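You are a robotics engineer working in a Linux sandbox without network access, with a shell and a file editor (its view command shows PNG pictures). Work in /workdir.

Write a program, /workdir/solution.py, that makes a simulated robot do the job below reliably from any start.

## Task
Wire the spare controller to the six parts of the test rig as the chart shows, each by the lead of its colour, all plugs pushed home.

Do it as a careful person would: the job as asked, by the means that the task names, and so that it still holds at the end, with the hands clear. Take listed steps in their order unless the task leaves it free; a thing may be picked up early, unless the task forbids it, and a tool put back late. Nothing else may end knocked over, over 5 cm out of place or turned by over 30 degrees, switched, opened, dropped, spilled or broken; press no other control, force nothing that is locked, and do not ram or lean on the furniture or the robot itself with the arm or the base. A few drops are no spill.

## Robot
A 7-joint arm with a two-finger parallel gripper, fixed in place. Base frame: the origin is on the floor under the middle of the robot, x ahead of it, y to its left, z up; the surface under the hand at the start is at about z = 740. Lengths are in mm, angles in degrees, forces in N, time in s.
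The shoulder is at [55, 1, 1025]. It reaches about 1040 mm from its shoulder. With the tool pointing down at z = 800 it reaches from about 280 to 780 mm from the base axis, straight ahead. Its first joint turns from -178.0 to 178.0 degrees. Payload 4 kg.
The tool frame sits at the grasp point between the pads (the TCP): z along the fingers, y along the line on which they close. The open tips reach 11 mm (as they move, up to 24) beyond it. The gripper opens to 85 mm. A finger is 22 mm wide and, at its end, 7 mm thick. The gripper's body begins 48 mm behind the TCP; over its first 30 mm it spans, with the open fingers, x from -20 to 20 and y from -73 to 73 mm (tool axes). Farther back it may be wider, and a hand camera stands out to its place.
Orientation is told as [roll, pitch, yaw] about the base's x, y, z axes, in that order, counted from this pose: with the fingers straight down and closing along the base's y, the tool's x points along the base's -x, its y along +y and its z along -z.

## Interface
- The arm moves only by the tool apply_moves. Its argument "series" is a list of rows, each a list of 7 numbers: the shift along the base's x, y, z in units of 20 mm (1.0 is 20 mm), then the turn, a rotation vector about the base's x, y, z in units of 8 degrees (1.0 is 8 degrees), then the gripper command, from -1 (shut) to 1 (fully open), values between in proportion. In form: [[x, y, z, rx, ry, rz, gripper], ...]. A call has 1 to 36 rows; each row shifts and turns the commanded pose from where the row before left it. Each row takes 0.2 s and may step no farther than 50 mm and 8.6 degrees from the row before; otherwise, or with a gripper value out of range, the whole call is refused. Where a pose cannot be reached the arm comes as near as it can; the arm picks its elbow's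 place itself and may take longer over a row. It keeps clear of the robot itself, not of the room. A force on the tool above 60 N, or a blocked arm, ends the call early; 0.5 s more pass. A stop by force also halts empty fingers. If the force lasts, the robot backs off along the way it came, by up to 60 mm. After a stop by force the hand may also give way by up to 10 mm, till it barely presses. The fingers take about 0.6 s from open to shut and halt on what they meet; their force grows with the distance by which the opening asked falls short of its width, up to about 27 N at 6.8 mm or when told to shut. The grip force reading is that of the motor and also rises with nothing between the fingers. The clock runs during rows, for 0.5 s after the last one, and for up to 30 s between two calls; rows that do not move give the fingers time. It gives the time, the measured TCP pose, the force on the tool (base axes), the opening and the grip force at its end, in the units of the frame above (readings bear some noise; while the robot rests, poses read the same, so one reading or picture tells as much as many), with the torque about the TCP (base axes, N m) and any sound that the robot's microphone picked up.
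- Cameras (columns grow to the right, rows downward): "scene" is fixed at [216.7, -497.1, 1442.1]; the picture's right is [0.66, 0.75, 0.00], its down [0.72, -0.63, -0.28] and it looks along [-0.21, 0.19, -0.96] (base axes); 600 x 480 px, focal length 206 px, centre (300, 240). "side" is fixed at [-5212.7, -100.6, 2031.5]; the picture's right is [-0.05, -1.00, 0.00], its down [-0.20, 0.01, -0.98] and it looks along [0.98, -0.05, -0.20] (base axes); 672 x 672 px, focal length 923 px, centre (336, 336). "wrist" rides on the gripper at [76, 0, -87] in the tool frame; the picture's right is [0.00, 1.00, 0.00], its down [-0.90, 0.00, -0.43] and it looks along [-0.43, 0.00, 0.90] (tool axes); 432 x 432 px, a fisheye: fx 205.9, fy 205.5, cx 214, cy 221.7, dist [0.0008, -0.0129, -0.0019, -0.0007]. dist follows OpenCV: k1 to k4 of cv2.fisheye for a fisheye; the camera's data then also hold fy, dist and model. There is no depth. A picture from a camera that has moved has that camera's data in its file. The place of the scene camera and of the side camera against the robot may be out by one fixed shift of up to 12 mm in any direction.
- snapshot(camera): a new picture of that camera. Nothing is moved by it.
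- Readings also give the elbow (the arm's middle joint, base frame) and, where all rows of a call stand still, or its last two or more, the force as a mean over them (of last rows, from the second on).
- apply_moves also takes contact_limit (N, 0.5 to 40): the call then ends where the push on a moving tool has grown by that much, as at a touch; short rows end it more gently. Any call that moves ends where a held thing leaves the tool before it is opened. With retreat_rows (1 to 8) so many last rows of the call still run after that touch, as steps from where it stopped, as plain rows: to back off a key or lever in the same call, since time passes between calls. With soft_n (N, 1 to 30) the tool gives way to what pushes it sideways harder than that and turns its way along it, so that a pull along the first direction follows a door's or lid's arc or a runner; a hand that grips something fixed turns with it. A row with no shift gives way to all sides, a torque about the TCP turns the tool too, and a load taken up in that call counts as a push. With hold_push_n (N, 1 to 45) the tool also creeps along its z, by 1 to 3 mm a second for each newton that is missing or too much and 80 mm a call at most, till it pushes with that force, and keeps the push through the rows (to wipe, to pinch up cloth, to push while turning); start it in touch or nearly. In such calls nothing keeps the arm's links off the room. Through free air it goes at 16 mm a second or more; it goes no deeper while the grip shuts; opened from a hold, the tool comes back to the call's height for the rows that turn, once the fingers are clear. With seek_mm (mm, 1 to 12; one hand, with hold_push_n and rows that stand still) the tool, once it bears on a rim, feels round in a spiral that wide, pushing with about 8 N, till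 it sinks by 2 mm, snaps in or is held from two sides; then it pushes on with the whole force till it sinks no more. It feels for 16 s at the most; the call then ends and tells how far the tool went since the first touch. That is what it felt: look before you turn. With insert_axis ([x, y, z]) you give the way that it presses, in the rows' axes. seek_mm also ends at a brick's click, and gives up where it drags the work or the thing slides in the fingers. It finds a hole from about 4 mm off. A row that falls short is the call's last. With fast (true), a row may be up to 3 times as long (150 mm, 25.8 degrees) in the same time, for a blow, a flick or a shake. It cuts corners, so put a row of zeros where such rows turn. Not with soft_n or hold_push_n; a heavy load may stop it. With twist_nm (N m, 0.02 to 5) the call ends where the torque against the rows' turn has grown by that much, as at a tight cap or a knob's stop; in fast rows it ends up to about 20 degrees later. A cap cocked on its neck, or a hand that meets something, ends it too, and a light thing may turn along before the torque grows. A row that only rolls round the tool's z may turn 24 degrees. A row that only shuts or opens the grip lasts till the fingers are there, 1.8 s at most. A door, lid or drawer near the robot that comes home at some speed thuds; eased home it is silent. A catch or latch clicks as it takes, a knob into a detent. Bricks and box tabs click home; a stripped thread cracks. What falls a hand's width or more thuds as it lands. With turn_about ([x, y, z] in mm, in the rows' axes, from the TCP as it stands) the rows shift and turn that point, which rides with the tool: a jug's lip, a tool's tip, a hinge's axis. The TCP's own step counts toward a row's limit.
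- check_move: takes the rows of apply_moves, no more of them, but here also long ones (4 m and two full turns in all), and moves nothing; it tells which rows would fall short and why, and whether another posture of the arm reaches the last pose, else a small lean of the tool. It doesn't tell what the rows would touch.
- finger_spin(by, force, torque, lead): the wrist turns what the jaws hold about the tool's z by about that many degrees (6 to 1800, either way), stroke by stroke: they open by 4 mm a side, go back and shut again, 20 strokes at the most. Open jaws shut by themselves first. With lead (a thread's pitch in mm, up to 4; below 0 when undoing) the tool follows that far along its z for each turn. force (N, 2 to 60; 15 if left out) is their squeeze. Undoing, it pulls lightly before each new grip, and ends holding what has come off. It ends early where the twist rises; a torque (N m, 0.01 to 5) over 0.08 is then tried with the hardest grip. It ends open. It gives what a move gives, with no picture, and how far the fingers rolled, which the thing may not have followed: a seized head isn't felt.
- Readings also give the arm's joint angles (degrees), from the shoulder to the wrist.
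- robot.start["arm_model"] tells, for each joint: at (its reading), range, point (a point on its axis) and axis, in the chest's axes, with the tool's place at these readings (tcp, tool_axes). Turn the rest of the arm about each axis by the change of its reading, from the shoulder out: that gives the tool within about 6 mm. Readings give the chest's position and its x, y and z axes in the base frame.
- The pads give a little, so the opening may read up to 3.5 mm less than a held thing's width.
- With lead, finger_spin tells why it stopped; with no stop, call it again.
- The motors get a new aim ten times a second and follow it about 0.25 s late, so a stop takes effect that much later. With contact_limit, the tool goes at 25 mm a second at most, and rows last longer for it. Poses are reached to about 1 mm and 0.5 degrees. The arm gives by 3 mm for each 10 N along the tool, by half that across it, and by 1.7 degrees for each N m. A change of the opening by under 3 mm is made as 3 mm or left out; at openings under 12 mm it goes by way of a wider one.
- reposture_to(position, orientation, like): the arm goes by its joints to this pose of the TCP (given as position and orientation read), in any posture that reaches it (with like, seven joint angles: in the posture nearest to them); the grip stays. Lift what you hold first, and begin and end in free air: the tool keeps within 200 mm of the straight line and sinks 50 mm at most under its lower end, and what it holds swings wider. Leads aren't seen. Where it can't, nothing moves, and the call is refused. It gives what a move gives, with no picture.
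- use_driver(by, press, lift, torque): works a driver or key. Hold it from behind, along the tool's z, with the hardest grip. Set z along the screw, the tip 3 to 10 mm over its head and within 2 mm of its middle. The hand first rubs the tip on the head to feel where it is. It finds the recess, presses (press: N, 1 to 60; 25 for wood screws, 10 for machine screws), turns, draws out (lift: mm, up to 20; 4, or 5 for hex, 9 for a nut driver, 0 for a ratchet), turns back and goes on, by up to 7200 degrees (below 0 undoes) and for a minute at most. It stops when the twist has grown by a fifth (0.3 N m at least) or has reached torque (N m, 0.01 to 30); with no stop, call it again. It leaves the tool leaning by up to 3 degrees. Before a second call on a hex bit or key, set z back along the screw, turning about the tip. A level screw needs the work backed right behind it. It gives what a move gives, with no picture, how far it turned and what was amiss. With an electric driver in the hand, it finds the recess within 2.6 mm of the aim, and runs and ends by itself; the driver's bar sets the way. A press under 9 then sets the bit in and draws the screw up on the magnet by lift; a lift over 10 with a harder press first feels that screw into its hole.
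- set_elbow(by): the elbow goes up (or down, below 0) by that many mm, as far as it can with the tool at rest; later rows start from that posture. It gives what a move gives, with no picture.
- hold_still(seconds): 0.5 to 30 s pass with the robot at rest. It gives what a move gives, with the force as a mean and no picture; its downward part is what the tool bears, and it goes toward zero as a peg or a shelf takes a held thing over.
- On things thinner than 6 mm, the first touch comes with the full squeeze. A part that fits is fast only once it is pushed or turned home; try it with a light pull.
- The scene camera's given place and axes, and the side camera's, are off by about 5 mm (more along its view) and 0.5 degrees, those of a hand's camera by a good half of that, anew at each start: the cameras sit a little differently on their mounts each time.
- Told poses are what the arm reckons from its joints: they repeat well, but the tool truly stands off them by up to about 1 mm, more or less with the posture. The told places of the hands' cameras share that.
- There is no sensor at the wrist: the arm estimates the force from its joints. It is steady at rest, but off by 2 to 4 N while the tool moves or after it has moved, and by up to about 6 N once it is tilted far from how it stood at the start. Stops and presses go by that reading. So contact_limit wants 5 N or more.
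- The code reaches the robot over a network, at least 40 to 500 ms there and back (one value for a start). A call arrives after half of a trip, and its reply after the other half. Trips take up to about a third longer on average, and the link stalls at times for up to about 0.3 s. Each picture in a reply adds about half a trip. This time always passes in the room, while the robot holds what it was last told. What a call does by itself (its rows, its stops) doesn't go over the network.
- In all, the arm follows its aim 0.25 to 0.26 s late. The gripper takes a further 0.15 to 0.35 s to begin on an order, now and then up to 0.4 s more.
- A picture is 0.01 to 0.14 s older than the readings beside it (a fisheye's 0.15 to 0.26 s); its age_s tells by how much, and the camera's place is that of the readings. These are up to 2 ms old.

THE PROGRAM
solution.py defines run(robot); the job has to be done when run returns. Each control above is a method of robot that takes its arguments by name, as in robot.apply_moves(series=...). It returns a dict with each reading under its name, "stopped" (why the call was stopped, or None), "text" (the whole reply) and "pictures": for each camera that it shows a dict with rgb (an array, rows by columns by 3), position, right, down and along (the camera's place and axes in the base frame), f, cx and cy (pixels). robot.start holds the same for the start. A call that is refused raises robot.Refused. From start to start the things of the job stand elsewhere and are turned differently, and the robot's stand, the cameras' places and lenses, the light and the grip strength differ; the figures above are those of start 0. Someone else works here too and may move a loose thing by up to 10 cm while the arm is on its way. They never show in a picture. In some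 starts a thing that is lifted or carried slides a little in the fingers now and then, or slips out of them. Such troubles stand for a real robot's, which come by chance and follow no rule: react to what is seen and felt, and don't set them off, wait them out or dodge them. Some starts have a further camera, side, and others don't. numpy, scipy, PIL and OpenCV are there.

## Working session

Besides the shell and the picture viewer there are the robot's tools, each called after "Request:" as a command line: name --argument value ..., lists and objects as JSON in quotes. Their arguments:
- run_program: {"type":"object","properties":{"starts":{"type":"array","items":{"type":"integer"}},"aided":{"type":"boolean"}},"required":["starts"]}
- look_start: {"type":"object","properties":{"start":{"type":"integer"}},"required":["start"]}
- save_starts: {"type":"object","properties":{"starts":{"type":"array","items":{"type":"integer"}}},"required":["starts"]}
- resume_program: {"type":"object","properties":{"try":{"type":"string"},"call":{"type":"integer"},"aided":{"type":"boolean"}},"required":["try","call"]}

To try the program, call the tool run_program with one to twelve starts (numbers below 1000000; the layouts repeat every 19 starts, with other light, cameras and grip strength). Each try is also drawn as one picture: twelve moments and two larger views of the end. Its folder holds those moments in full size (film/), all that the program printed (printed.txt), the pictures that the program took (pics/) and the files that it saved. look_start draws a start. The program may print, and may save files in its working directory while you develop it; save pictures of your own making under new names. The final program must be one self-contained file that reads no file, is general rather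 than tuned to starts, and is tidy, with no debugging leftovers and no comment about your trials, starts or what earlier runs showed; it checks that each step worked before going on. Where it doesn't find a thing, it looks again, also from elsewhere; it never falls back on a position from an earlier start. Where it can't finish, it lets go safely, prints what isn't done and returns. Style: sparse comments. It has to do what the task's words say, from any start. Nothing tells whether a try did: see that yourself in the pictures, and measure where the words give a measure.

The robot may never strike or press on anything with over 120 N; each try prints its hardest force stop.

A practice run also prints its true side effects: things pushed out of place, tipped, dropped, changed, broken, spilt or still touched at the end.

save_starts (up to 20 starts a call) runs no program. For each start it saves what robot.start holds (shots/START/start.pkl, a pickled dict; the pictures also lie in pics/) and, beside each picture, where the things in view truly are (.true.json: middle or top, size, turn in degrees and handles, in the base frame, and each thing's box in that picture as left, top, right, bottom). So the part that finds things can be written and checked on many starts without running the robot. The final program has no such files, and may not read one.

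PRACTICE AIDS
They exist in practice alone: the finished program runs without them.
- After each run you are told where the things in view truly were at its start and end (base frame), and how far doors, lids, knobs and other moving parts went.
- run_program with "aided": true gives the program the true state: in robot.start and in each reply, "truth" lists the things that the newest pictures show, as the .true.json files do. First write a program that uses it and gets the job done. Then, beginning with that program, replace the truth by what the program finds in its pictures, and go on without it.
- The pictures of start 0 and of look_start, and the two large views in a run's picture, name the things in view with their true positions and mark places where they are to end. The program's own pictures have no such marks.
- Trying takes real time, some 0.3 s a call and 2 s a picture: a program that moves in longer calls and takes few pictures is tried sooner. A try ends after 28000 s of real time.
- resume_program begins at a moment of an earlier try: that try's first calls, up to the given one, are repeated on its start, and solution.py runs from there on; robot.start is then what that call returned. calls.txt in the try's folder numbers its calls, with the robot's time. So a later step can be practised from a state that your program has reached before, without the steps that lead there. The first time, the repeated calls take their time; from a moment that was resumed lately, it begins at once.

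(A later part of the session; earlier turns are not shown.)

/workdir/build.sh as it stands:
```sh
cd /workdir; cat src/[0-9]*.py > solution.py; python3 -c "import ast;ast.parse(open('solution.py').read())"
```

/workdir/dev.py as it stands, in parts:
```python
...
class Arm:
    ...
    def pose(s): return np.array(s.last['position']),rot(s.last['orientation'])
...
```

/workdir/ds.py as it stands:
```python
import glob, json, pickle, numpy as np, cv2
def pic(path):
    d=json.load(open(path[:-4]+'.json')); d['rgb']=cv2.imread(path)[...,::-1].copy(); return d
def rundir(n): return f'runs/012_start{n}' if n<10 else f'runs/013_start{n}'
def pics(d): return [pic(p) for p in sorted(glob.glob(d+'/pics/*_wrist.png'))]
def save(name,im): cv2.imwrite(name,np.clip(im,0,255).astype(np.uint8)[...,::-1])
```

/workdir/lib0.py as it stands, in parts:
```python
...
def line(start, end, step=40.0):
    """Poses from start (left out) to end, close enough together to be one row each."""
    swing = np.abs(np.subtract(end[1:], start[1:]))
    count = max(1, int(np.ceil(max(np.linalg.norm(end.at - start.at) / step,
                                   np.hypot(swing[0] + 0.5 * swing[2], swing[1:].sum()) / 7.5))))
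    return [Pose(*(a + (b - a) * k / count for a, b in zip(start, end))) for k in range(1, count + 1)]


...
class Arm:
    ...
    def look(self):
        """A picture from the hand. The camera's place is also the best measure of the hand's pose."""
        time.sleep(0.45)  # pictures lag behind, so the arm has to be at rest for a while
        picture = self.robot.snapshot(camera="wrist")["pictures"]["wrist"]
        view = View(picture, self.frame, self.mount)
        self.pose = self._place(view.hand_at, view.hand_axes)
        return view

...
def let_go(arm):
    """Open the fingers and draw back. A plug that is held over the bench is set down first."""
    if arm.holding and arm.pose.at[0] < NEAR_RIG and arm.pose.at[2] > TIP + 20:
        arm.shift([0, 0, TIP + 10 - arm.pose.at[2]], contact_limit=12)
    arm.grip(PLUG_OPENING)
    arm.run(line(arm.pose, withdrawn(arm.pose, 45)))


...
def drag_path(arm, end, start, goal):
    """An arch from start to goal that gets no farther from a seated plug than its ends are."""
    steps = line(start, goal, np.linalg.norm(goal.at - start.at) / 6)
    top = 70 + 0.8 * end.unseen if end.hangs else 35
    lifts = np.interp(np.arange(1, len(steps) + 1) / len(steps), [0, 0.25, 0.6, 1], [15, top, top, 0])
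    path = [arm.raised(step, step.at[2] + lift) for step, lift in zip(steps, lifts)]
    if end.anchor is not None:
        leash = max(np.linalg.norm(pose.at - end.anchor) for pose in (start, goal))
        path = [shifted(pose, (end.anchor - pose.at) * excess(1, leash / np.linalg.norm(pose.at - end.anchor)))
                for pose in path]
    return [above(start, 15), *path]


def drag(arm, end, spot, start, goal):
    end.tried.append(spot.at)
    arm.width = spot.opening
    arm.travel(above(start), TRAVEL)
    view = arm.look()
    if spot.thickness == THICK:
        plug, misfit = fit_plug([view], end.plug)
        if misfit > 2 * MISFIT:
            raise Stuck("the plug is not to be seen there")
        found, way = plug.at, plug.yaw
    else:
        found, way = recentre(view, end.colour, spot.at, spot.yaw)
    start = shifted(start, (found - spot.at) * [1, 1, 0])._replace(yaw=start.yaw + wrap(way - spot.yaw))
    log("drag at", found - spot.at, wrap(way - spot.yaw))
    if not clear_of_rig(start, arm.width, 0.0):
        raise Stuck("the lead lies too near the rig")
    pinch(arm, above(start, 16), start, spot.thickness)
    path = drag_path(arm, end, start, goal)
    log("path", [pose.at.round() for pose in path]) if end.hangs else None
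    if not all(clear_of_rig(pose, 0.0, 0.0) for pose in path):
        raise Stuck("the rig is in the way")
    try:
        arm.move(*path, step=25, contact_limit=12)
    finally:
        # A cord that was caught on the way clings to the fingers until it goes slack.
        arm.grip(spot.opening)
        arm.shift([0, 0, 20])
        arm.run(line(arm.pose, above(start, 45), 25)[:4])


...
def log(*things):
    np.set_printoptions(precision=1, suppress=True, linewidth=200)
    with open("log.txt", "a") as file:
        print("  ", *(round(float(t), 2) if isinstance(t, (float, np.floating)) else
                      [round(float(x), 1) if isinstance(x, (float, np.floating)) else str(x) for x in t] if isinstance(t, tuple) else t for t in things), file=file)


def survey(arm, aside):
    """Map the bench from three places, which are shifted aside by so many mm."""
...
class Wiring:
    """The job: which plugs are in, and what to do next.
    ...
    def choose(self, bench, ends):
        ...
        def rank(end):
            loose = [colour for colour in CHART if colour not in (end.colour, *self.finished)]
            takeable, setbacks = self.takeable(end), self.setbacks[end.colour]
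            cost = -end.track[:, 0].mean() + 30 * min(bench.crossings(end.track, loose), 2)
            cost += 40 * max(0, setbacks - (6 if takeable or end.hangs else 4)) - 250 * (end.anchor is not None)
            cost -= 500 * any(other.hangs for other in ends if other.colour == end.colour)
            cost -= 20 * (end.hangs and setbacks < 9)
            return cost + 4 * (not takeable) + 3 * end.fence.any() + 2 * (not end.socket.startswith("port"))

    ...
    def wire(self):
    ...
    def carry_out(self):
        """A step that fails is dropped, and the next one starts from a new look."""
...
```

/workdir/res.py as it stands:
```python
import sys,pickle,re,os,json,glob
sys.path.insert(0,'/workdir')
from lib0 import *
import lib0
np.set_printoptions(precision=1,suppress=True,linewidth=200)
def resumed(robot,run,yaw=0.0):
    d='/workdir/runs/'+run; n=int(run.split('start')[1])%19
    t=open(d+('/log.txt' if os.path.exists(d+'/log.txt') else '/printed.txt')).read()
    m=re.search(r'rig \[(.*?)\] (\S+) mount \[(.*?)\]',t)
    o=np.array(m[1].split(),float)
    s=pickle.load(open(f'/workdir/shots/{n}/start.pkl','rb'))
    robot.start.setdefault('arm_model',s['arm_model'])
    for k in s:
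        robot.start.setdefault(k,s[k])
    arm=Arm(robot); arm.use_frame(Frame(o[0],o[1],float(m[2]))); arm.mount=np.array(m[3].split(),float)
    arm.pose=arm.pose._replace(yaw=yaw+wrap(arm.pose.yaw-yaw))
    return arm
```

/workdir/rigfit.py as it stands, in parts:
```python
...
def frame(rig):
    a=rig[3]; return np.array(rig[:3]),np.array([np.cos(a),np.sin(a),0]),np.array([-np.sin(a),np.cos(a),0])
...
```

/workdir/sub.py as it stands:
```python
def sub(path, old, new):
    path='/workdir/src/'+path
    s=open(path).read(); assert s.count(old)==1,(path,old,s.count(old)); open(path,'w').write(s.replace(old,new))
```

View /workdir/v/a.png

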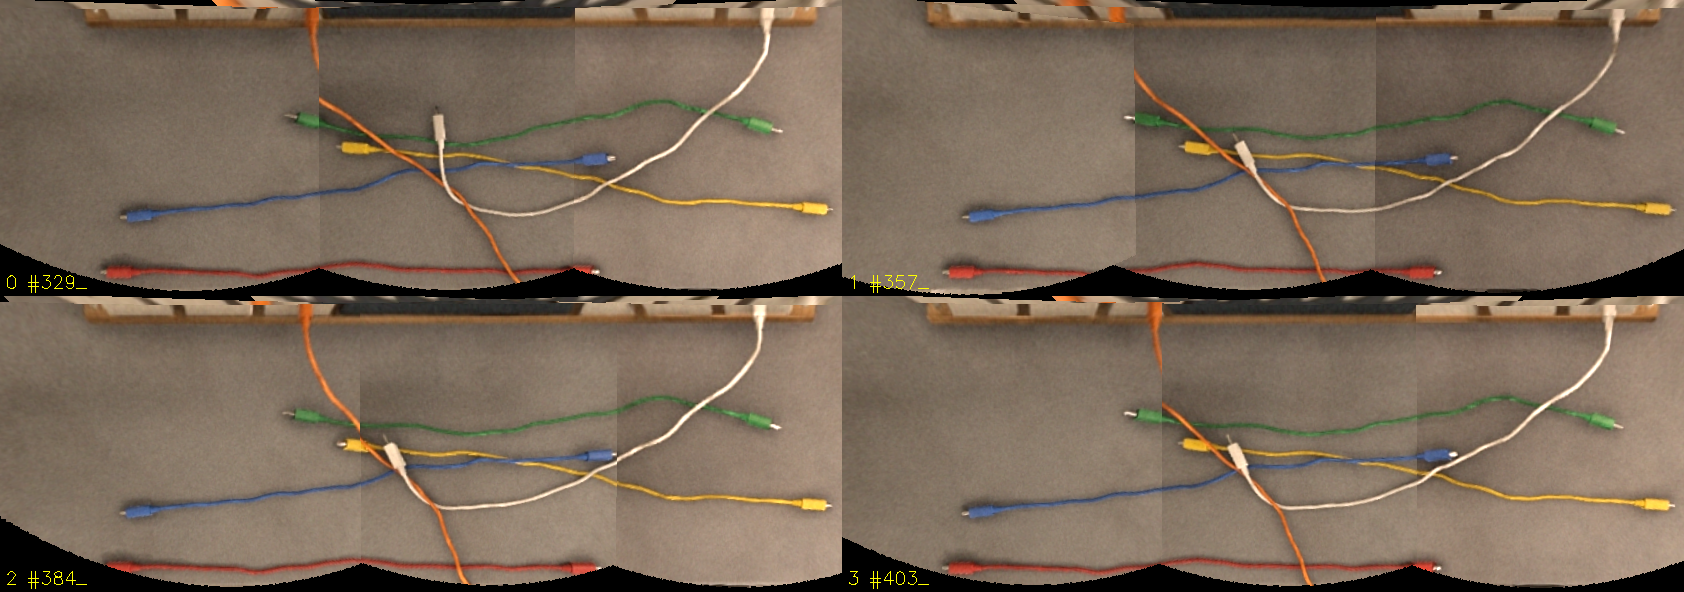

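View /workdir/runs/035_start109/film.png

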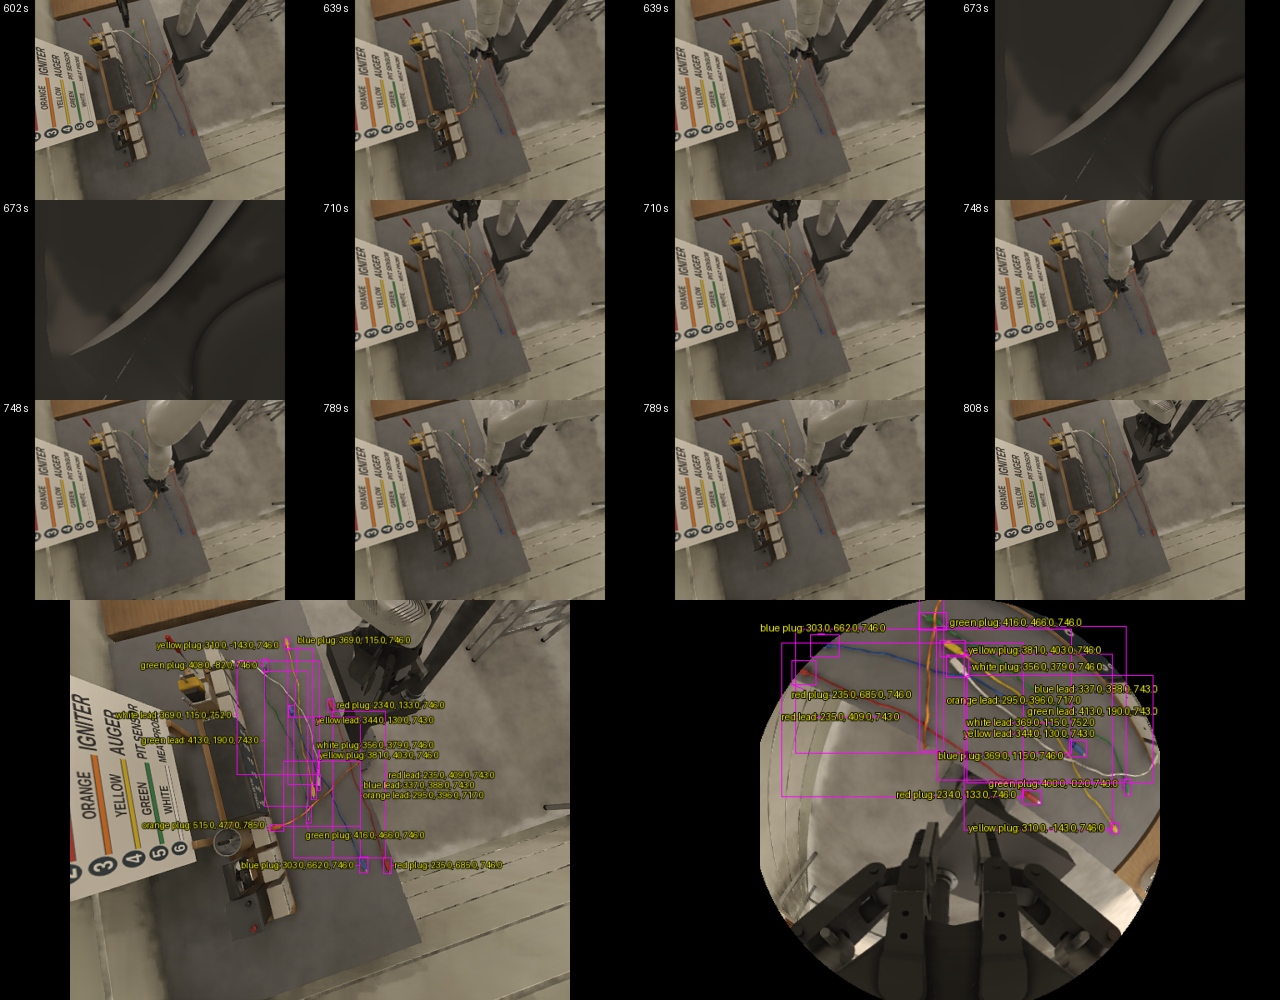

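```bash
cd /workdir; sed -n 281,305p runs/035_start109/calls.txt; cat > solution.py <<'EOF'
import sys
sys.path.insert(0,'/workdir')
from res import *
def run(robot):
    arm=resumed(robot,'030_start109',0.0); arm.width=22
    job=Wiring(arm); job.filled={'meat probe','igniter'}
    old=arm.move
    def move(*goals,**k):
        if k.get('contact_limit')==12 and len(goals)>3:
            for g in goals:
                for p in line(arm.pose,g,20):
                    ok=arm.run([p],contact_limit=12)
                    print(ok,arm.pose.at,round(arm.pose.yaw),arm.force,arm.reading['grip_width'],arm.reading['stopped'],arm.joints)
                    if not ok: arm.look(); robot.snapshot(camera='scene')
            arm.look()
        else: old(*goals,**k)
    arm.move=move
    job.wire()
    let_go(arm); survey(arm,0)
EOF
```

```text
281 604.4 s apply_moves
282 605.2 s snapshot
283 608.8 s apply_moves
284 609.7 s snapshot
285 611.6 s apply_moves
286 613.3 s set_elbow
287 615.5 s apply_moves
288 616.5 s snapshot
289 625.0 s apply_moves
290 625.9 s snapshot
291 628.1 s set_elbow
292 629.5 s apply_moves
293 631.3 s apply_moves
294 633.2 s apply_moves
295 638.9 s apply_moves
296 641.7 s apply_moves
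297 642.8 s apply_moves
298 644.5 s apply_moves
299 646.5 s apply_moves
300 647.9 s apply_moves
301 650.9 s apply_moves
302 653.2 s apply_moves
303 655.0 s set_elbow
304 656.9 s apply_moves
305 658.7 s set_elbow
```

Request:
resume_program --try "031_start109" --call 280

```text
start 109: the program ran to its end; ended at 709 s after 60 calls; force stops 0; side effects: none; picture: runs/036_start109/film.png
truly, at the start (base frame, mm): blue lead middle [339.0, 388.0, 743.0]; blue plug middle [303.0, 661.0, 746.0], turned 178.0 degrees; blue plug middle [370.0, 115.0, 746.0], turned -135.0 degrees; red lead middle [235.0, 409.0, 743.0]; red plug middle [235.0, 685.0, 746.0], turned 143.0 degrees; red plug middle [234.0, 133.0, 746.0], turned 150.0 degrees; orange lead middle [493.0, 424.0, 743.0]; orange plug middle [497.0, 700.0, 746.0], turned 58.0 degrees; orange plug middle [489.0, 149.0, 746.0], turned 102.0 degrees; yellow lead middle [349.0, 132.0, 743.0]; yellow plug middle [388.0, 405.0, 746.0], turned 175.0 degrees; yellow plug middle [310.0, -141.0, 746.0], turned 77.0 degrees; green lead middle [446.0, 301.0, 743.0]; green plug middle [476.0, 577.0, 746.0], turned -17.0 degrees; green plug middle [417.0, 25.0, 746.0], turned -175.0 degrees; white lead middle [400.0, 218.0, 743.0]
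truly, at the end (base frame, mm): blue lead middle [339.0, 388.0, 743.0]; blue plug middle [303.0, 662.0, 746.0], turned 104.0 degrees; blue plug middle [369.0, 115.0, 746.0], turned -24.0 degrees; red lead middle [236.0, 409.0, 742.0]; red plug middle [235.0, 685.0, 746.0], turned 143.0 degrees; red plug middle [235.0, 133.0, 746.0], turned 83.0 degrees; orange lead middle [380.0, 317.0, 754.0]; orange plug middle [515.0, 477.0, 785.0], turned -71.0 degrees; orange plug middle [233.0, 188.0, 749.0], turned -103.0 degrees; yellow lead middle [343.0, 130.0, 743.0]; yellow plug middle [364.0, 403.0, 746.0], turned 1.0 degrees; yellow plug middle [310.0, -143.0, 746.0], turned 163.0 degrees; green lead middle [410.0, 190.0, 743.0]; green plug middle [416.0, 463.0, 746.0], turned -7.0 degrees; green plug middle [408.0, -82.0, 746.0], turned 165.0 degrees; white lead middle [385.0, 117.0, 752.0]
ne [  99.1   59.6   81.9  133.8  107.9  -64.  -126. ]
True [-264.7  -56.1   54.9] -152 [ 2.2  1.1 -1.4] 2.3 None [  99.7   57.5   83.7  132.6  111.5  -64.4 -126.5]
True [-260.2  -58.1   68.8] -151 [ 2.2  0.9 -1.1] 2.3 None [  99.8   55.5   85.3  131.7  114.6  -64.8 -125.9]
True [-256.7  -57.5   84.6] -149 [ 1.   1.4 -1.7] 2.3 None [ 100.4   53.4   87.1  130.5  117.7  -65.4 -126.1]
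True [-253.8  -57.3   99.6] -147 [ 0.9  0.4 -2. ] 2.3 None [ 101.3   52.4   89.5  129.1  120.5  -67.  -126.1]
True [-249.   -58.2  113.6] -145 [ 2.2  0.1 -1.4] 2.3 None [ 101.6   50.8   91.   127.7  123.1  -67.8 -126. ]
True [-249.   -58.4  124.6] -144 [ -2.4   0.6 -11.6] 2.3 None [ 102.    49.3   92.   126.5  125.5  -68.8 -125.8]
True [-237.7  -57.8  148.3] -142 [ 2.   2.1 -1. ] 2.3 None [ 102.2   47.3   94.1  123.3  129.1  -70.8 -126.5]
True [-237.1  -58.   157.7] -140 [ 1.6  1.6 -3. ] 2.3 None [ 102.9   46.2   95.1  122.5  130.6  -71.4 -126.2]
True [-229.1  -59.6  165.5] -137 [ 1.2  0.4 -1.1] 2.3 None [ 101.9   44.8   94.6  120.9  132.2  -71.5 -123.4]
True [-222.4  -61.5  173.9] -134 [ 0.8  0.5 -1. ] 2.3 None [ 101.1   43.4   94.4  119.6  133.7  -71.8 -121. ]
True [-207.6  -61.7  174.9] -127 [ 1.   1.6 -0.2] 2.3 None [  98.    42.3   91.3  117.6  134.7  -70.8 -115. ]
True [-191.3  -63.7  174.8] -120 [ 1.7  0.  -0.9] 2.3 None [  94.5   40.9   88.1  116.   135.3  -69.4 -108.2]
True [-184.3  -65.4  161.8] -117 [3.6 1.  0.8] 2.3 None [  91.7   41.5   85.   116.1  134.3  -67.7 -104.1]
True [-175.9  -64.9  150.9] -113 [ 0.8  0.6 -0.2] 2.3 None [  89.    42.1   81.9  115.8  133.2  -66.3 -100.1]
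True [-170.9  -65.8  137.2] -111 [ 0.8  0.4 -0.4] 2.3 None [ 87.3  43.1  79.6 116.4 131.8 -64.1 -96.7]
True [-166.1  -65.8  124.2] -109 [1.3 1.  0. ] 2.3 None [ 84.9  44.   76.8 116.4 130.4 -62.8 -93.3]
True [-161.1  -67.1  110.2] -106 [ 2.1  1.5 -0.4] 2.3 None [ 83.   45.5  75.2 117.1 127.7 -61.5 -88.6]
True [-156.4  -67.5   96.5] -104 [1.4 0.4 0. ] 2.3 None [ 81.   46.7  72.7 117.2 126.1 -59.9 -85.3]
True [-149.7  -68.1   83.1] -102 [ 1.6 -0.4 -0.5] 2.3 None [ 78.8  48.   70.3 116.8 124.6 -58.6 -82. ]
True [-145.9  -68.7   69.9] -100 [1.2 1.  0. ] 2.3 None [ 77.1  49.1  68.  116.8 123.2 -57.2 -78.6]
True [-141.2  -69.    56.4] -97 [0.8 1.2 0.4] 2.3 None [ 75.7  50.3  65.9 116.8 121.4 -55.2 -75.1]
True [-136.1  -68.7   43. ] -95 [2.  1.5 0.7] 2.3 None [ 73.8  51.6  63.6 116.3 119.9 -54.  -72. ]
True [-129.5  -69.7   28.9] -93 [1.  0.4 0.9] 2.3 None [ 71.9  53.   61.4 115.8 118.3 -52.8 -68.9]
```

```bash
cd /workdir; ls runs/036_start109/pics | grep png | tail -8; python3 - <<'EOF'
import glob,cv2,numpy as np
f=sorted(glob.glob('/workdir/runs/036_start109/pics/*wrist.png'))[-5:]
ims=[cv2.resize(cv2.imread(p),None,fx=1.3,fy=1.3) for p in f]
ims.append(ims[0]*0)
cv2.imwrite('/workdir/v/a.png',np.vstack([np.hstack(ims[:3]),np.hstack(ims[3:])]))
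EOF
```

```text
329_wrist.png
331_wrist.png
335_wrist.png
337_wrist.png
368_wrist.png
383_wrist.png
385_wrist.png
390_wrist.png
```

View /workdir/v/a.png

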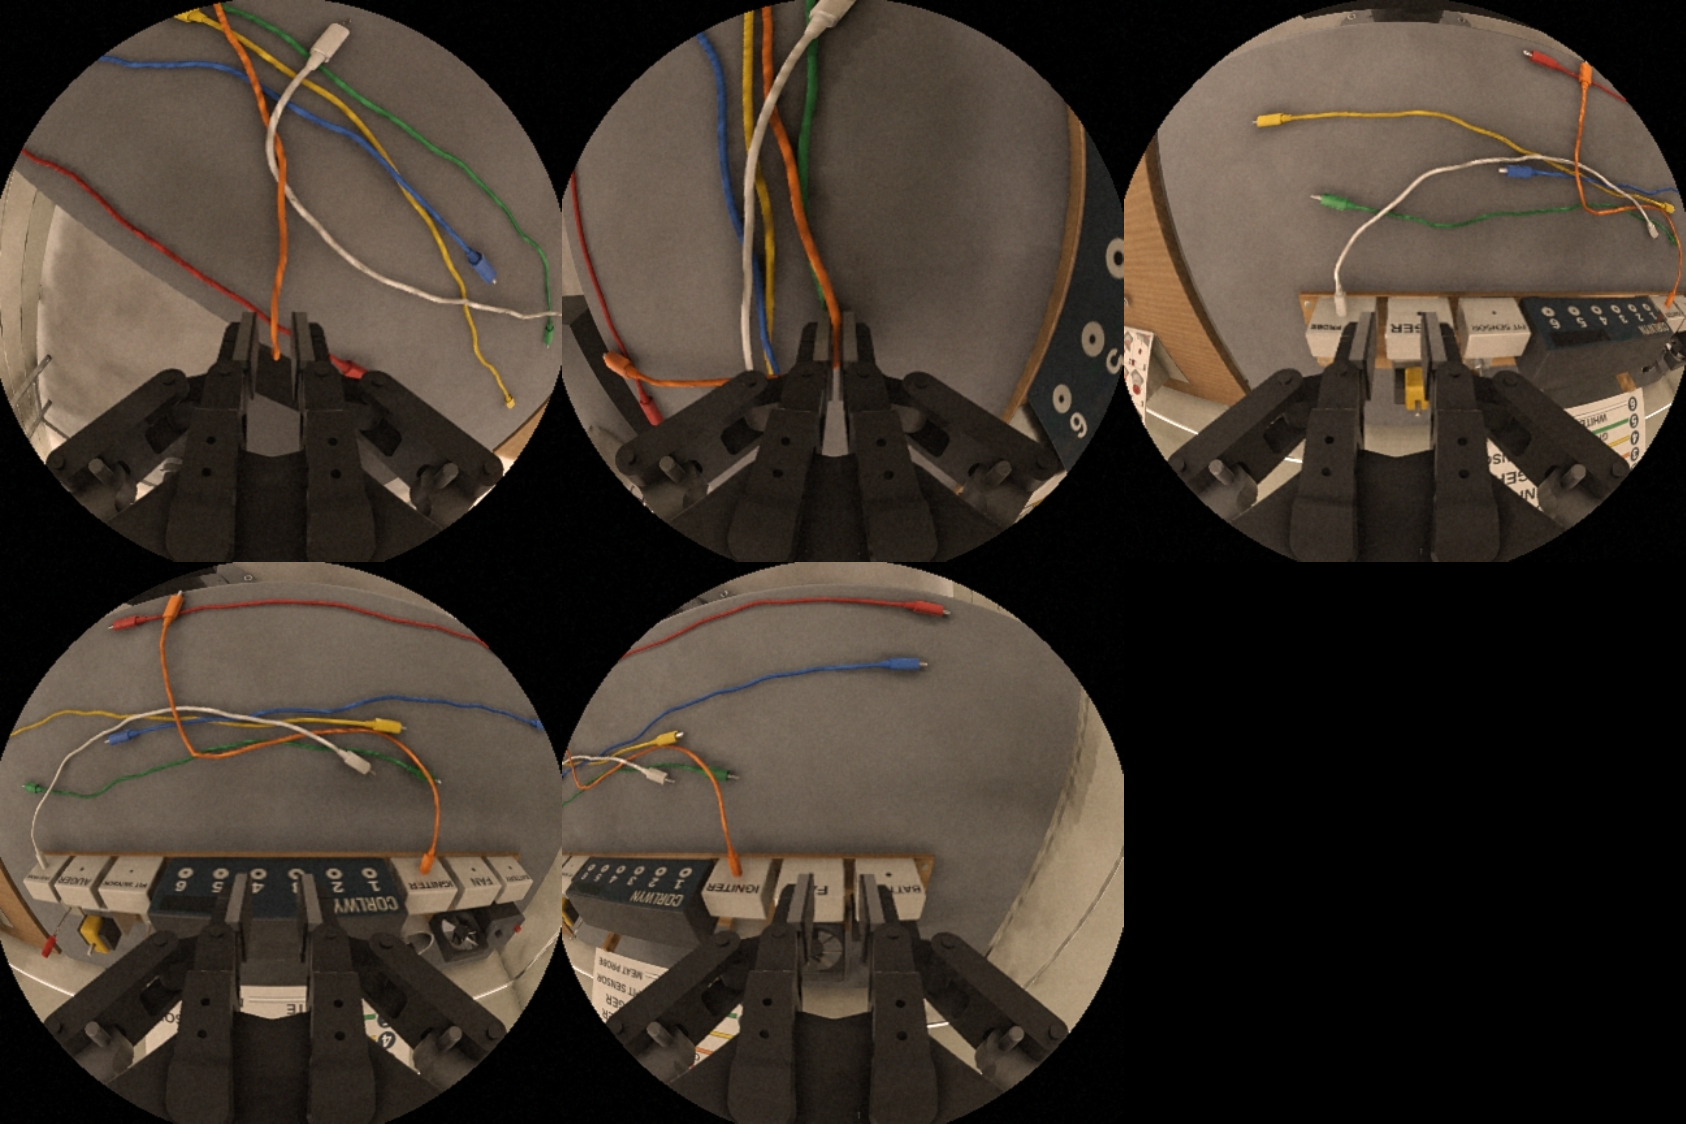

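```bash
cd /workdir; python3 - <<'EOF'
from sub import sub
sub('60_drag.py','''    top = 70 + 0.8 * end.unseen if end.hangs else 35
    lifts = np.interp(np.arange(1, len(steps) + 1) / len(steps), [0, 0.25, 0.6, 1], [15, top, top, 0])
''','''    top, until = (min(end.unseen + 110, 280), 0.85) if end.hangs else (35, 0.6)
    lifts = np.interp(np.arange(1, len(steps) + 1) / len(steps), [0, 0.25, until, 1], [15, top, top, 0])
''')
sub('60_drag.py','''arm.move(*path, step=25, contact_limit=12)''','''arm.move(*path, step=25, contact_limit=20 if end.hangs else 12)''')
EOF
sh build.sh; cp solution.py lib0.py
cat > solution.py <<'EOF'
import sys
sys.path.insert(0,'/workdir')
from res import *
def run(robot):
    arm=resumed(robot,'030_start109',0.0); arm.width=22
    log("rig",arm.frame.origin.round(1),round(arm.frame.yaw,2),"mount",arm.mount)
    lib0.MOST_STEPS=3
    job=Wiring(arm); job.filled={'meat probe','igniter'}
    job.carry_out()
    print(sorted(job.filled),len(job.checked))
EOF
```

```text
(no output)
```

Request:
resume_program --try "031_start109" --call 280

```text
start 109: the program ran to its end; ended at 782 s after 74 calls; force stops 0; side effects: none; picture: runs/037_start109/film.png
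truly, at the start (base frame, mm): blue lead middle [339.0, 388.0, 743.0]; blue plug middle [303.0, 661.0, 746.0], turned 178.0 degrees; blue plug middle [370.0, 115.0, 746.0], turned -135.0 degrees; red lead middle [235.0, 409.0, 743.0]; red plug middle [235.0, 685.0, 746.0], turned 143.0 degrees; red plug middle [234.0, 133.0, 746.0], turned 150.0 degrees; orange lead middle [493.0, 424.0, 743.0]; orange plug middle [497.0, 700.0, 746.0], turned 58.0 degrees; orange plug middle [489.0, 149.0, 746.0], turned 102.0 degrees; yellow lead middle [349.0, 132.0, 743.0]; yellow plug middle [388.0, 405.0, 746.0], turned 175.0 degrees; yellow plug middle [310.0, -141.0, 746.0], turned 77.0 degrees; green lead middle [446.0, 301.0, 743.0]; green plug middle [476.0, 577.0, 746.0], turned -17.0 degrees; green plug middle [417.0, 25.0, 746.0], turned -175.0 degrees; white lead middle [400.0, 218.0, 743.0]
truly, at the end (base frame, mm): blue lead middle [339.0, 388.0, 743.0]; blue plug middle [303.0, 662.0, 746.0], turned 60.0 degrees; blue plug middle [369.0, 115.0, 746.0], turned -39.0 degrees; red lead middle [251.0, 409.0, 743.0]; red plug middle [235.0, 683.0, 746.0], turned -172.0 degrees; orange lead middle [378.0, 330.0, 777.0]; orange plug middle [515.0, 477.0, 785.0], turned -98.0 degrees; orange plug middle [279.0, 366.0, 746.0], turned -168.0 degrees; yellow lead middle [344.0, 130.0, 743.0]; yellow plug middle [381.0, 403.0, 746.0], turned 136.0 degrees; yellow plug middle [310.0, -143.0, 746.0], turned 153.0 degrees; green lead middle [413.0, 190.0, 743.0]; green plug middle [417.0, 465.0, 746.0], turned -5.0 degrees; green plug middle [408.0, -82.0, 746.0], turned 164.0 degrees; white lead middle [370.0, 116.0, 752.0]; white plug middle [347.0, 382.0, 749.0], turned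 -153.0 degrees
Planning anew: the hand met something.
Planning anew: the hand met something.
['igniter', 'meat probe'] 0
```

```bash
cd /workdir; cut -c1-420 runs/037_start109/log.txt | sed 's/array//g'; python3 sv.py runs/037_start109 "[0,1,2]" 1.2; tail -1 runs/034_start109/calls.txt; grep -n "^T" runs/034_start109/log.txt | cut -c1-60; awk '$2>795 && $2<815' runs/034_start109/calls.txt
```

```text
   rig [528.9 289.3 740. ] -0.1 mount [ 2.3  1.4  4.1 -0.3  0.1 -0.1]
   
T 615.4 orange port 3 None False  hidden ['orange HANGS']
   drag plan 534 [-269.3  -54.6    2.  -144.1    4. ] ['[-269.3  -54.6   24.6]', -144.1, 0.0, 0.0] ['[-130.2  -69.8   29.3]', -92.8, 0.0, 0.0] [-130.2 -239.8    6. ]
   drag at [ 1.2 -1.6  0. ] -10.0
   pinch 2.3 30.1 [-0.1  0.4 -0.1] [0.9 1.4 0.8]
   path [([-268.,  -56.,   40.]), ([-253.,  -58.,  125.]), ([-225.,  -44.,  201.]), ([-209.,  -43.,  220.]), ([-197.,  -48.,  223.]), ([-185.,  -54.,  227.]), ([-173.,  -59.,  230.]), ([-159.,  -63.,  233.]), ([-145.,  -68.,  182.]), ([-130.,  -70.,   29.])]
   TROUBLE Stuck('the hand met something') None []
   
T 674.7 orange port 3 None False  hidden ['orange HANGS']
   drag plan 682 [-268.2  -15.6    2.  -152.3    4. ] ['[-268.2  -15.6   24.6]', -152.3, 0.0, 0.0] ['[-128.4  -21.5   29.3]', -89.9, 0.0, 0.0] [-128.4 -231.5    6. ]
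   drag at [ 0.9 -1.8  0. ] 0.0
   pinch 2.3 29.5 [-1.   1.1 -0.7] [2.1 1.5 0.6]
   path [([-267.,  -17.,   40.]), ([-248.,  -14.,  145.]), ([-211.,    8.,  227.]), ([-193.,   12.,  245.]), ([-183.,    9.,  250.]), ([-172.,    5.,  254.]), ([-160.,    1.,  258.]), ([-148.,   -2.,  262.]), ([-144.,  -21.,  218.]), ([-128.,  -21.,   29.])]
   TROUBLE Stuck('the hand met something') None []
   
T 731.2 orange port 3 None False  hidden ['orange HANGS']
   drag plan 751 [-265.2   58.5    2.  -147.8    4. ] ['[-265.2   58.5   24.6]', -147.8, 0.0, 0.0] ['[-130.1   21.9   29.3]', -87.6, 0.0, 0.0] [-130.1 -232.1    6. ]
   drag at [-1.1  1.7  0. ] 0.0
   pinch 2.6 30.0 [-0.   0.   0.6] [2.5 1.  0. ]
   path [([-266.,   60.,   40.]), ([-241.,   62.,  153.]), ([-194.,   81.,  227.]), ([-176.,   82.,  242.]), ([-166.,   77.,  245.]), ([-156.,   72.,  248.]), ([-146.,   67.,  251.]), ([-135.,   63.,  254.]), ([-141.,   32.,  229.]), ([-130.,   22.,   29.])]
437 980.9 s apply_moves
3:T 615.5 orange port 3 None False  hidden ['red', 'orange H
8:T 677.2 orange port 3 ['orange', '[-143.7   61.     6. ]',
12:T 717.8 orange port 3 ['orange', '[-142.3   63.7    6. ]'
18:T 753.8 check igniter
22:T 771.7 check meat probe
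28:T 812.9 orange port 3 None False  hidden ['orange HANGS']
34:T 881.4 orange port 3 None False  hidden ['orange HANGS']
39:T 964.4 orange port 3 None False  hidden ['orange HANGS']
367 797.2 s apply_moves
368 799.1 s apply_moves
369 800.5 s apply_moves
370 802.6 s apply_moves
371 803.5 s snapshot
372 806.4 s apply_moves
373 807.2 s snapshot
374 809.1 s apply_moves
375 810.9 s set_elbow
376 812.9 s apply_moves
377 813.9 s snapshot
```

View /workdir/v/a.png

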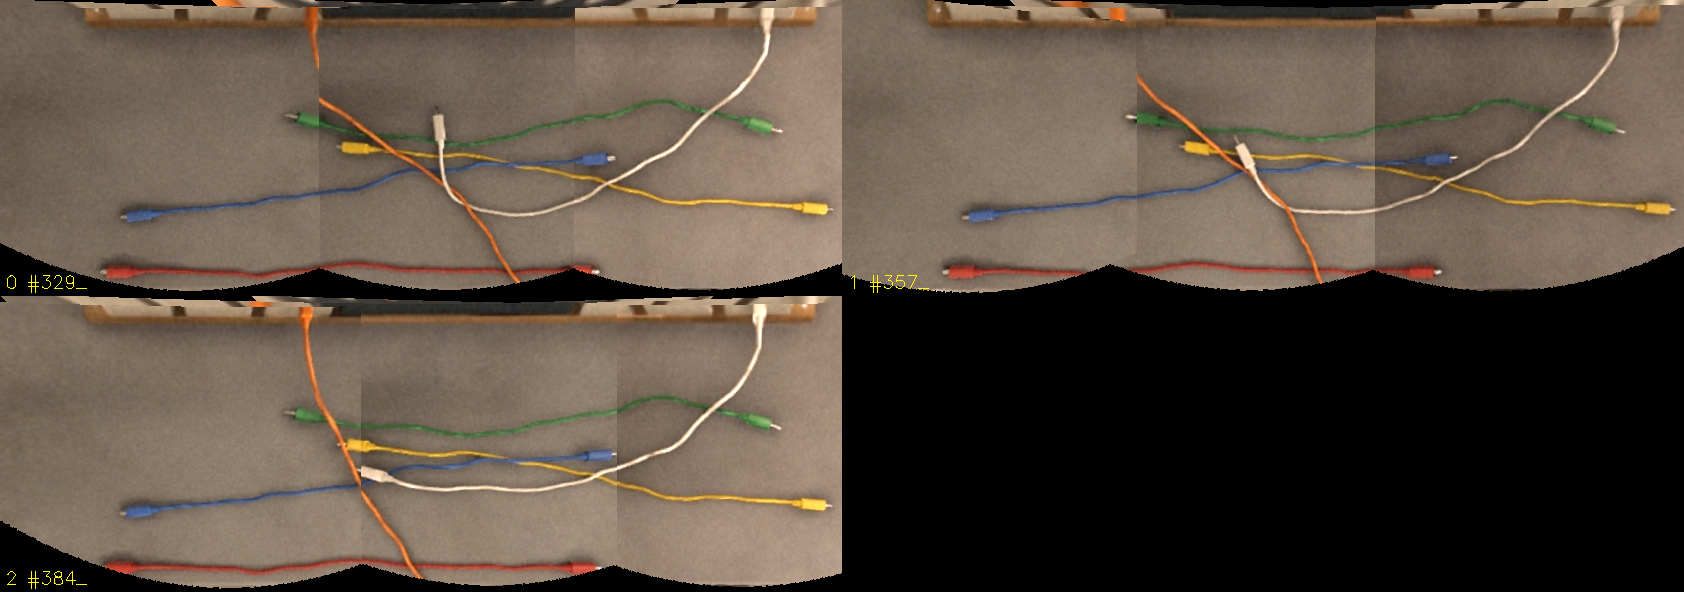

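```bash
cd /workdir; python3 - <<'EOF'
from sub import sub
sub('60_drag.py','''    top, until = (min(end.unseen + 110, 280), 0.85) if end.hangs else (35, 0.6)
    lifts = np.interp(np.arange(1, len(steps) + 1) / len(steps), [0, 0.25, until, 1], [15, top, top, 0])
''','''    late = [min(end.unseen + 110, 280)] * 2 if end.hangs else [18, 9]
    lifts = np.interp(np.arange(1, len(steps) + 1) / len(steps), [0, 0.25, 0.6, 0.8, 0.9, 1], [15, 35, 35, *late, 0])
''')
sub('60_drag.py','''contact_limit=20 if end.hangs else 12)''','''contact_limit=12)''')
EOF
sh build.sh; cp solution.py lib0.py
cat > solution.py <<'EOF'
import sys
sys.path.insert(0,'/workdir')
from res import *
def run(robot):
    arm=resumed(robot,'030_start109',0.0); arm.width=22
    log("rig",arm.frame.origin.round(1),round(arm.frame.yaw,2),"mount",arm.mount)
    lib0.MOST_STEPS=3
    job=Wiring(arm); job.filled={'meat probe','igniter'}
    job.carry_out()
    print(sorted(job.filled),len(job.checked))
EOF
```

```text
(no output)
```

Request:
resume_program --try "031_start109" --call 280

```text
start 109: the program ran to its end; ended at 756 s after 63 calls; force stops 0; side effects: none; picture: runs/038_start109/film.png
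truly, at the start (base frame, mm): blue lead middle [339.0, 388.0, 743.0]; blue plug middle [303.0, 661.0, 746.0], turned 178.0 degrees; blue plug middle [370.0, 115.0, 746.0], turned -135.0 degrees; red lead middle [235.0, 409.0, 743.0]; red plug middle [235.0, 685.0, 746.0], turned 143.0 degrees; red plug middle [234.0, 133.0, 746.0], turned 150.0 degrees; orange lead middle [493.0, 424.0, 743.0]; orange plug middle [497.0, 700.0, 746.0], turned 58.0 degrees; orange plug middle [489.0, 149.0, 746.0], turned 102.0 degrees; yellow lead middle [349.0, 132.0, 743.0]; yellow plug middle [388.0, 405.0, 746.0], turned 175.0 degrees; yellow plug middle [310.0, -141.0, 746.0], turned 77.0 degrees; green lead middle [446.0, 301.0, 743.0]; green plug middle [476.0, 577.0, 746.0], turned -17.0 degrees; green plug middle [417.0, 25.0, 746.0], turned -175.0 degrees; white lead middle [400.0, 218.0, 743.0]
truly, at the end (base frame, mm): blue lead middle [339.0, 388.0, 743.0]; blue plug middle [303.0, 662.0, 746.0], turned 109.0 degrees; blue plug middle [369.0, 115.0, 746.0], turned 163.0 degrees; red lead middle [248.0, 410.0, 743.0]; red plug middle [235.0, 685.0, 746.0], turned 129.0 degrees; red plug middle [292.0, 139.0, 746.0], turned 162.0 degrees; orange lead middle [366.0, 302.0, 754.0]; orange plug middle [516.0, 477.0, 785.0], turned -63.0 degrees; orange plug middle [398.0, 166.0, 748.0], turned -5.0 degrees; yellow lead middle [344.0, 130.0, 743.0]; yellow plug middle [381.0, 403.0, 746.0], turned 72.0 degrees; yellow plug middle [310.0, -143.0, 746.0], turned 158.0 degrees; green lead middle [411.0, 190.0, 743.0]; green plug middle [416.0, 463.0, 746.0], turned -16.0 degrees; green plug middle [408.0, -82.0, 746.0], turned 166.0 degrees; white lead middle [371.0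, -38.0, 750.0]
Planning anew: there is no room for the fingers.
['igniter', 'meat probe'] 0
```

```bash
cd /workdir; python3 sm.py runs/038_start109 | cut -c1-260; python3 sv.py runs/038_start109 "[0,1,2]" 1.6; sed -i "s/,'igniter'}/}/" solution.py; cp v/a.png v/b.png
```

```text
rig [528.9 289.3 740. ] -0.1 mount [ 2.3  1.4  4.1 -0.3  0.1 -0.1]
#0 615.4 orange port 3 None False hidden [orange HANGS] | drag 534 at(-269.3 -54.6 2 -144.1 4 ) roll0.0 to(-130.2 -69.8 29.3) yaw -144.1>-92.8 | pinch 2.3 | path [array([-268 -56 40]) array([-253 -58 49]) array([-237 -59 58]) array([-222 -61 61]) array([-207 -
#1 683.7 white port 6 [white [-144.5 70.1 6 ] 72.9 0.0] True | close [-144.7 70.9 4.4] 72.4 0.8] 0.05 | way False 1864 | way True 440 | TROUBLE Blocked(there is no room for the fingers) None []
#2 723.0 white port 6 [white [-144.4 70.3 6 ] 75.2 0.0] False | drag 265 at(-174.4 -268.1 2 111.9 4 ) roll0.0 to(-140.7 -444.9 29.3) yaw -68.1>-62.1 | pinch 2.6
```

Request:
resume_program --try "034_start109" --call 376

```text
start 109: the program ran to its end; ended at 1007 s after 87 calls; force stops 0; side effects: wire red lead a on the floor; wire red lead b on the floor; wire orange lead a on the floor; wire orange lead b on the floor; picture: runs/039_start109/film.png
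truly, at the start (base frame, mm): blue lead middle [339.0, 388.0, 743.0]; blue plug middle [303.0, 661.0, 746.0], turned 178.0 degrees; blue plug middle [370.0, 115.0, 746.0], turned -135.0 degrees; red lead middle [235.0, 409.0, 743.0]; red plug middle [235.0, 685.0, 746.0], turned 143.0 degrees; red plug middle [234.0, 133.0, 746.0], turned 150.0 degrees; orange lead middle [493.0, 424.0, 743.0]; orange plug middle [497.0, 700.0, 746.0], turned 58.0 degrees; orange plug middle [489.0, 149.0, 746.0], turned 102.0 degrees; yellow lead middle [349.0, 132.0, 743.0]; yellow plug middle [388.0, 405.0, 746.0], turned 175.0 degrees; yellow plug middle [310.0, -141.0, 746.0], turned 77.0 degrees; green lead middle [446.0, 301.0, 743.0]; green plug middle [476.0, 577.0, 746.0], turned -17.0 degrees; green plug middle [417.0, 25.0, 746.0], turned -175.0 degrees; white lead middle [400.0, 218.0, 743.0]
truly, at the end (base frame, mm): blue lead middle [335.0, 391.0, 743.0]; blue plug middle [302.0, 665.0, 746.0], turned 45.0 degrees; blue plug middle [347.0, 118.0, 746.0], turned 170.0 degrees; yellow lead middle [342.0, 130.0, 743.0]; yellow plug middle [380.0, 403.0, 746.0], turned 148.0 degrees; yellow plug middle [310.0, -142.0, 746.0], turned 137.0 degrees; green lead middle [417.0, 100.0, 754.0]; green plug middle [518.0, 224.0, 785.0], turned 6.0 degrees; green plug middle [407.0, -120.0, 746.0], turned 140.0 degrees; white lead middle [388.0, 42.0, 759.0]; white plug middle [518.0, 180.0, 785.0], turned 85.0 degrees; white plug middle [518.0, -77.0, 785.0], turned -149.0 degrees
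['meat probe', 'port 5', 'port 6'] 1
```

```bash
cd /workdir; python3 sm.py runs/039_start109 | cut -c1-260; python3 sv.py runs/039_start109 "[0,1,2]" 1.6; python3 -c "
import cv2,numpy as np
cv2.imwrite('v/a.png',np.vstack([cv2.imread('v/b.png'),cv2.imread('v/a.png')]))"
```

```text
rig [528.9 289.3 740. ] -0.1 mount [ 2.3  1.4  4.1 -0.3  0.1 -0.1]
#0 825.0 orange port 3 None False hidden [orange HANGS] | drag 1168 at(-185.7 -291.7 2 167.1 4 ) roll0.0 to(-159.2 27.2 29.3) yaw -192.9>-113.2 | pinch 2.3 | path [array([-186 -295 40]) array([-184 -265 47]) array([-181 -236 55]) array([-179 -207 61]) array([-
#1 906.5 white port 6 [white [-185.7 107.1 6 ] 94.9 0.0] True | close [-187.1 106.9 5.3] 94.8 2.0] 0.12 | way False 608 | way True 216 | pinch 11.9 | hole port 6 0.0 [-0.2 0.5 -0 ] | push [ 0.2 0.4 -0.7] True
#2 964.0 green port 5 [green [-115.3 172.6 6 ] 77.4 0.0] True | close [-115.1 173.6 6 ] 78.1 1.5] 0.0 | way False 0 | pinch 11.9 | hole port 5 0.0 [-0.2 0.6 -0 ] | push [ 0.5 0.4 -0.6] True
```

View /workdir/v/a.png

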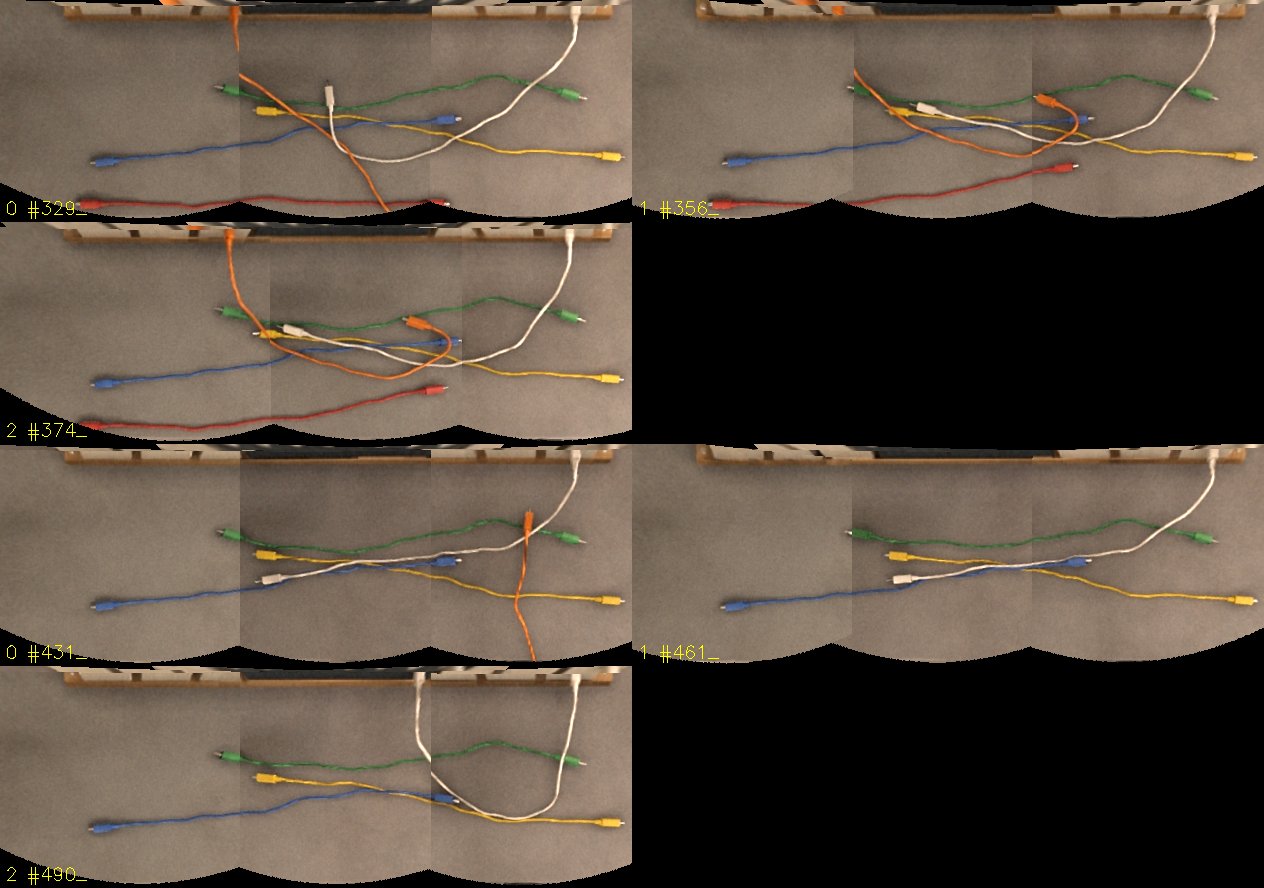

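```bash
cd /workdir; python3 - <<'EOF'
from sub import sub
sub('90_run.py','''cost -= 20 * (end.hangs and setbacks < 9)''','''cost -= 20 * (end.hangs and end.unseen < 120 and setbacks < 9)  # else its other plug is to hold it''')
EOF
cp solution.py /tmp/h.py; sh build.sh; cp solution.py lib0.py; sed 's/MOST_STEPS=3/MOST_STEPS=5/' /tmp/h.py > solution.py
```

```text
(no output)
```

Request:
resume_program --try "034_start109" --call 376

```text
start 109: the program ran to its end; ended at 1051 s after 122 calls; force stops 0; side effects: wire red lead a on the floor; wire red lead b on the floor; wire orange lead a on the floor; wire orange lead b on the floor; picture: runs/040_start109/film.png
truly, at the start (base frame, mm): blue lead middle [339.0, 388.0, 743.0]; blue plug middle [303.0, 661.0, 746.0], turned 178.0 degrees; blue plug middle [370.0, 115.0, 746.0], turned -135.0 degrees; red lead middle [235.0, 409.0, 743.0]; red plug middle [235.0, 685.0, 746.0], turned 143.0 degrees; red plug middle [234.0, 133.0, 746.0], turned 150.0 degrees; orange lead middle [493.0, 424.0, 743.0]; orange plug middle [497.0, 700.0, 746.0], turned 58.0 degrees; orange plug middle [489.0, 149.0, 746.0], turned 102.0 degrees; yellow lead middle [349.0, 132.0, 743.0]; yellow plug middle [388.0, 405.0, 746.0], turned 175.0 degrees; yellow plug middle [310.0, -141.0, 746.0], turned 77.0 degrees; green lead middle [446.0, 301.0, 743.0]; green plug middle [476.0, 577.0, 746.0], turned -17.0 degrees; green plug middle [417.0, 25.0, 746.0], turned -175.0 degrees; white lead middle [400.0, 218.0, 743.0]
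truly, at the end (base frame, mm): blue lead middle [334.0, 387.0, 743.0]; blue plug middle [303.0, 660.0, 746.0], turned 20.0 degrees; blue plug middle [356.0, 114.0, 746.0], turned -178.0 degrees; orange lead middle [270.0, 605.0, 8.0]; yellow lead middle [339.0, 132.0, 743.0]; yellow plug middle [382.0, 403.0, 746.0], turned 103.0 degrees; yellow plug middle [309.0, -139.0, 746.0], turned 159.0 degrees; green lead middle [421.0, 94.0, 754.0]; green plug middle [518.0, 224.0, 785.0], turned 75.0 degrees; green plug middle [406.0, -124.0, 746.0], turned 136.0 degrees; white lead middle [384.0, 47.0, 760.0]; white plug middle [518.0, 180.0, 785.0], turned -73.0 degrees; white plug middle [518.0, -77.0, 785.0], turned -151.0 degrees
Planning anew: there is no room for the fingers.
Planning anew: the plug would not go in.
['meat probe', 'port 5', 'port 6'] 1
```

```bash
cd /workdir; python3 sm.py runs/040_start109 | cut -c1-260; python3 sv.py runs/040_start109 "[0,1,2,3,4]" 1.8
```

```text
rig [528.9 289.3 740. ] -0.1 mount [ 2.3  1.4  4.1 -0.3  0.1 -0.1]
#0 824.8 orange igniter [orange [ -96.1 -304.5 6 ] -7.7 0.0] True hidden [orange HANGS] | close [ -97.5 -303.7 9.8] -7.5 -6.6] 0.01 | way False 1840 | way True 1008 | TROUBLE Blocked(there is no room for the fingers) None []
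#1 850.9 orange igniter [orange [ -95.9 -305.2 6 ] -5.8 0.0] False hidden [orange HANGS] | drag 223 at(-144.8 -302.6 2 -2.2 4 ) roll0.0 to(-143.9 -222.6 29.3) yaw -2.2>-56.9 | pinch 2.3
#2 890.6 orange igniter [orange [-131.9 -251.2 6 ] -13.1 0.0] True hidden [orange HANGS] | close [-132.8 -251 6.9] -12.5 -4.6] 0.03 | way False 392 | way True 0 | pinch 11.6 | hole igniter 0.0 [-1.5 0.9 -0 ] | STOP 925.2 stopped in row 6: the held thing left t
#3 942.2 white port 6 [white [-182.4 96.8 6 ] 97.6 0.0] True | close [-183.7 96 6 ] 97.7 1.1] 0.14 | way False 592 | way True 208 | pinch 11.9 | hole port 6 0.0 [-0.3 0.5 -0 ] | push [ 1.2 0.4 -1.3] True
#4 1001.5 green port 5 [green [-130.1 173.3 6 ] 85.9 0.0] True | close [-130.5 173.5 6.4] 86.4 1.7] 0.01 | way False 0 | pinch 11.9 | hole port 5 0.0 [-0.2 0.6 -0 ] | push [-13.7 0.4 -0.9] False | STOP 1044.8 stopped in row 4: it sank and bears again or is hel
```

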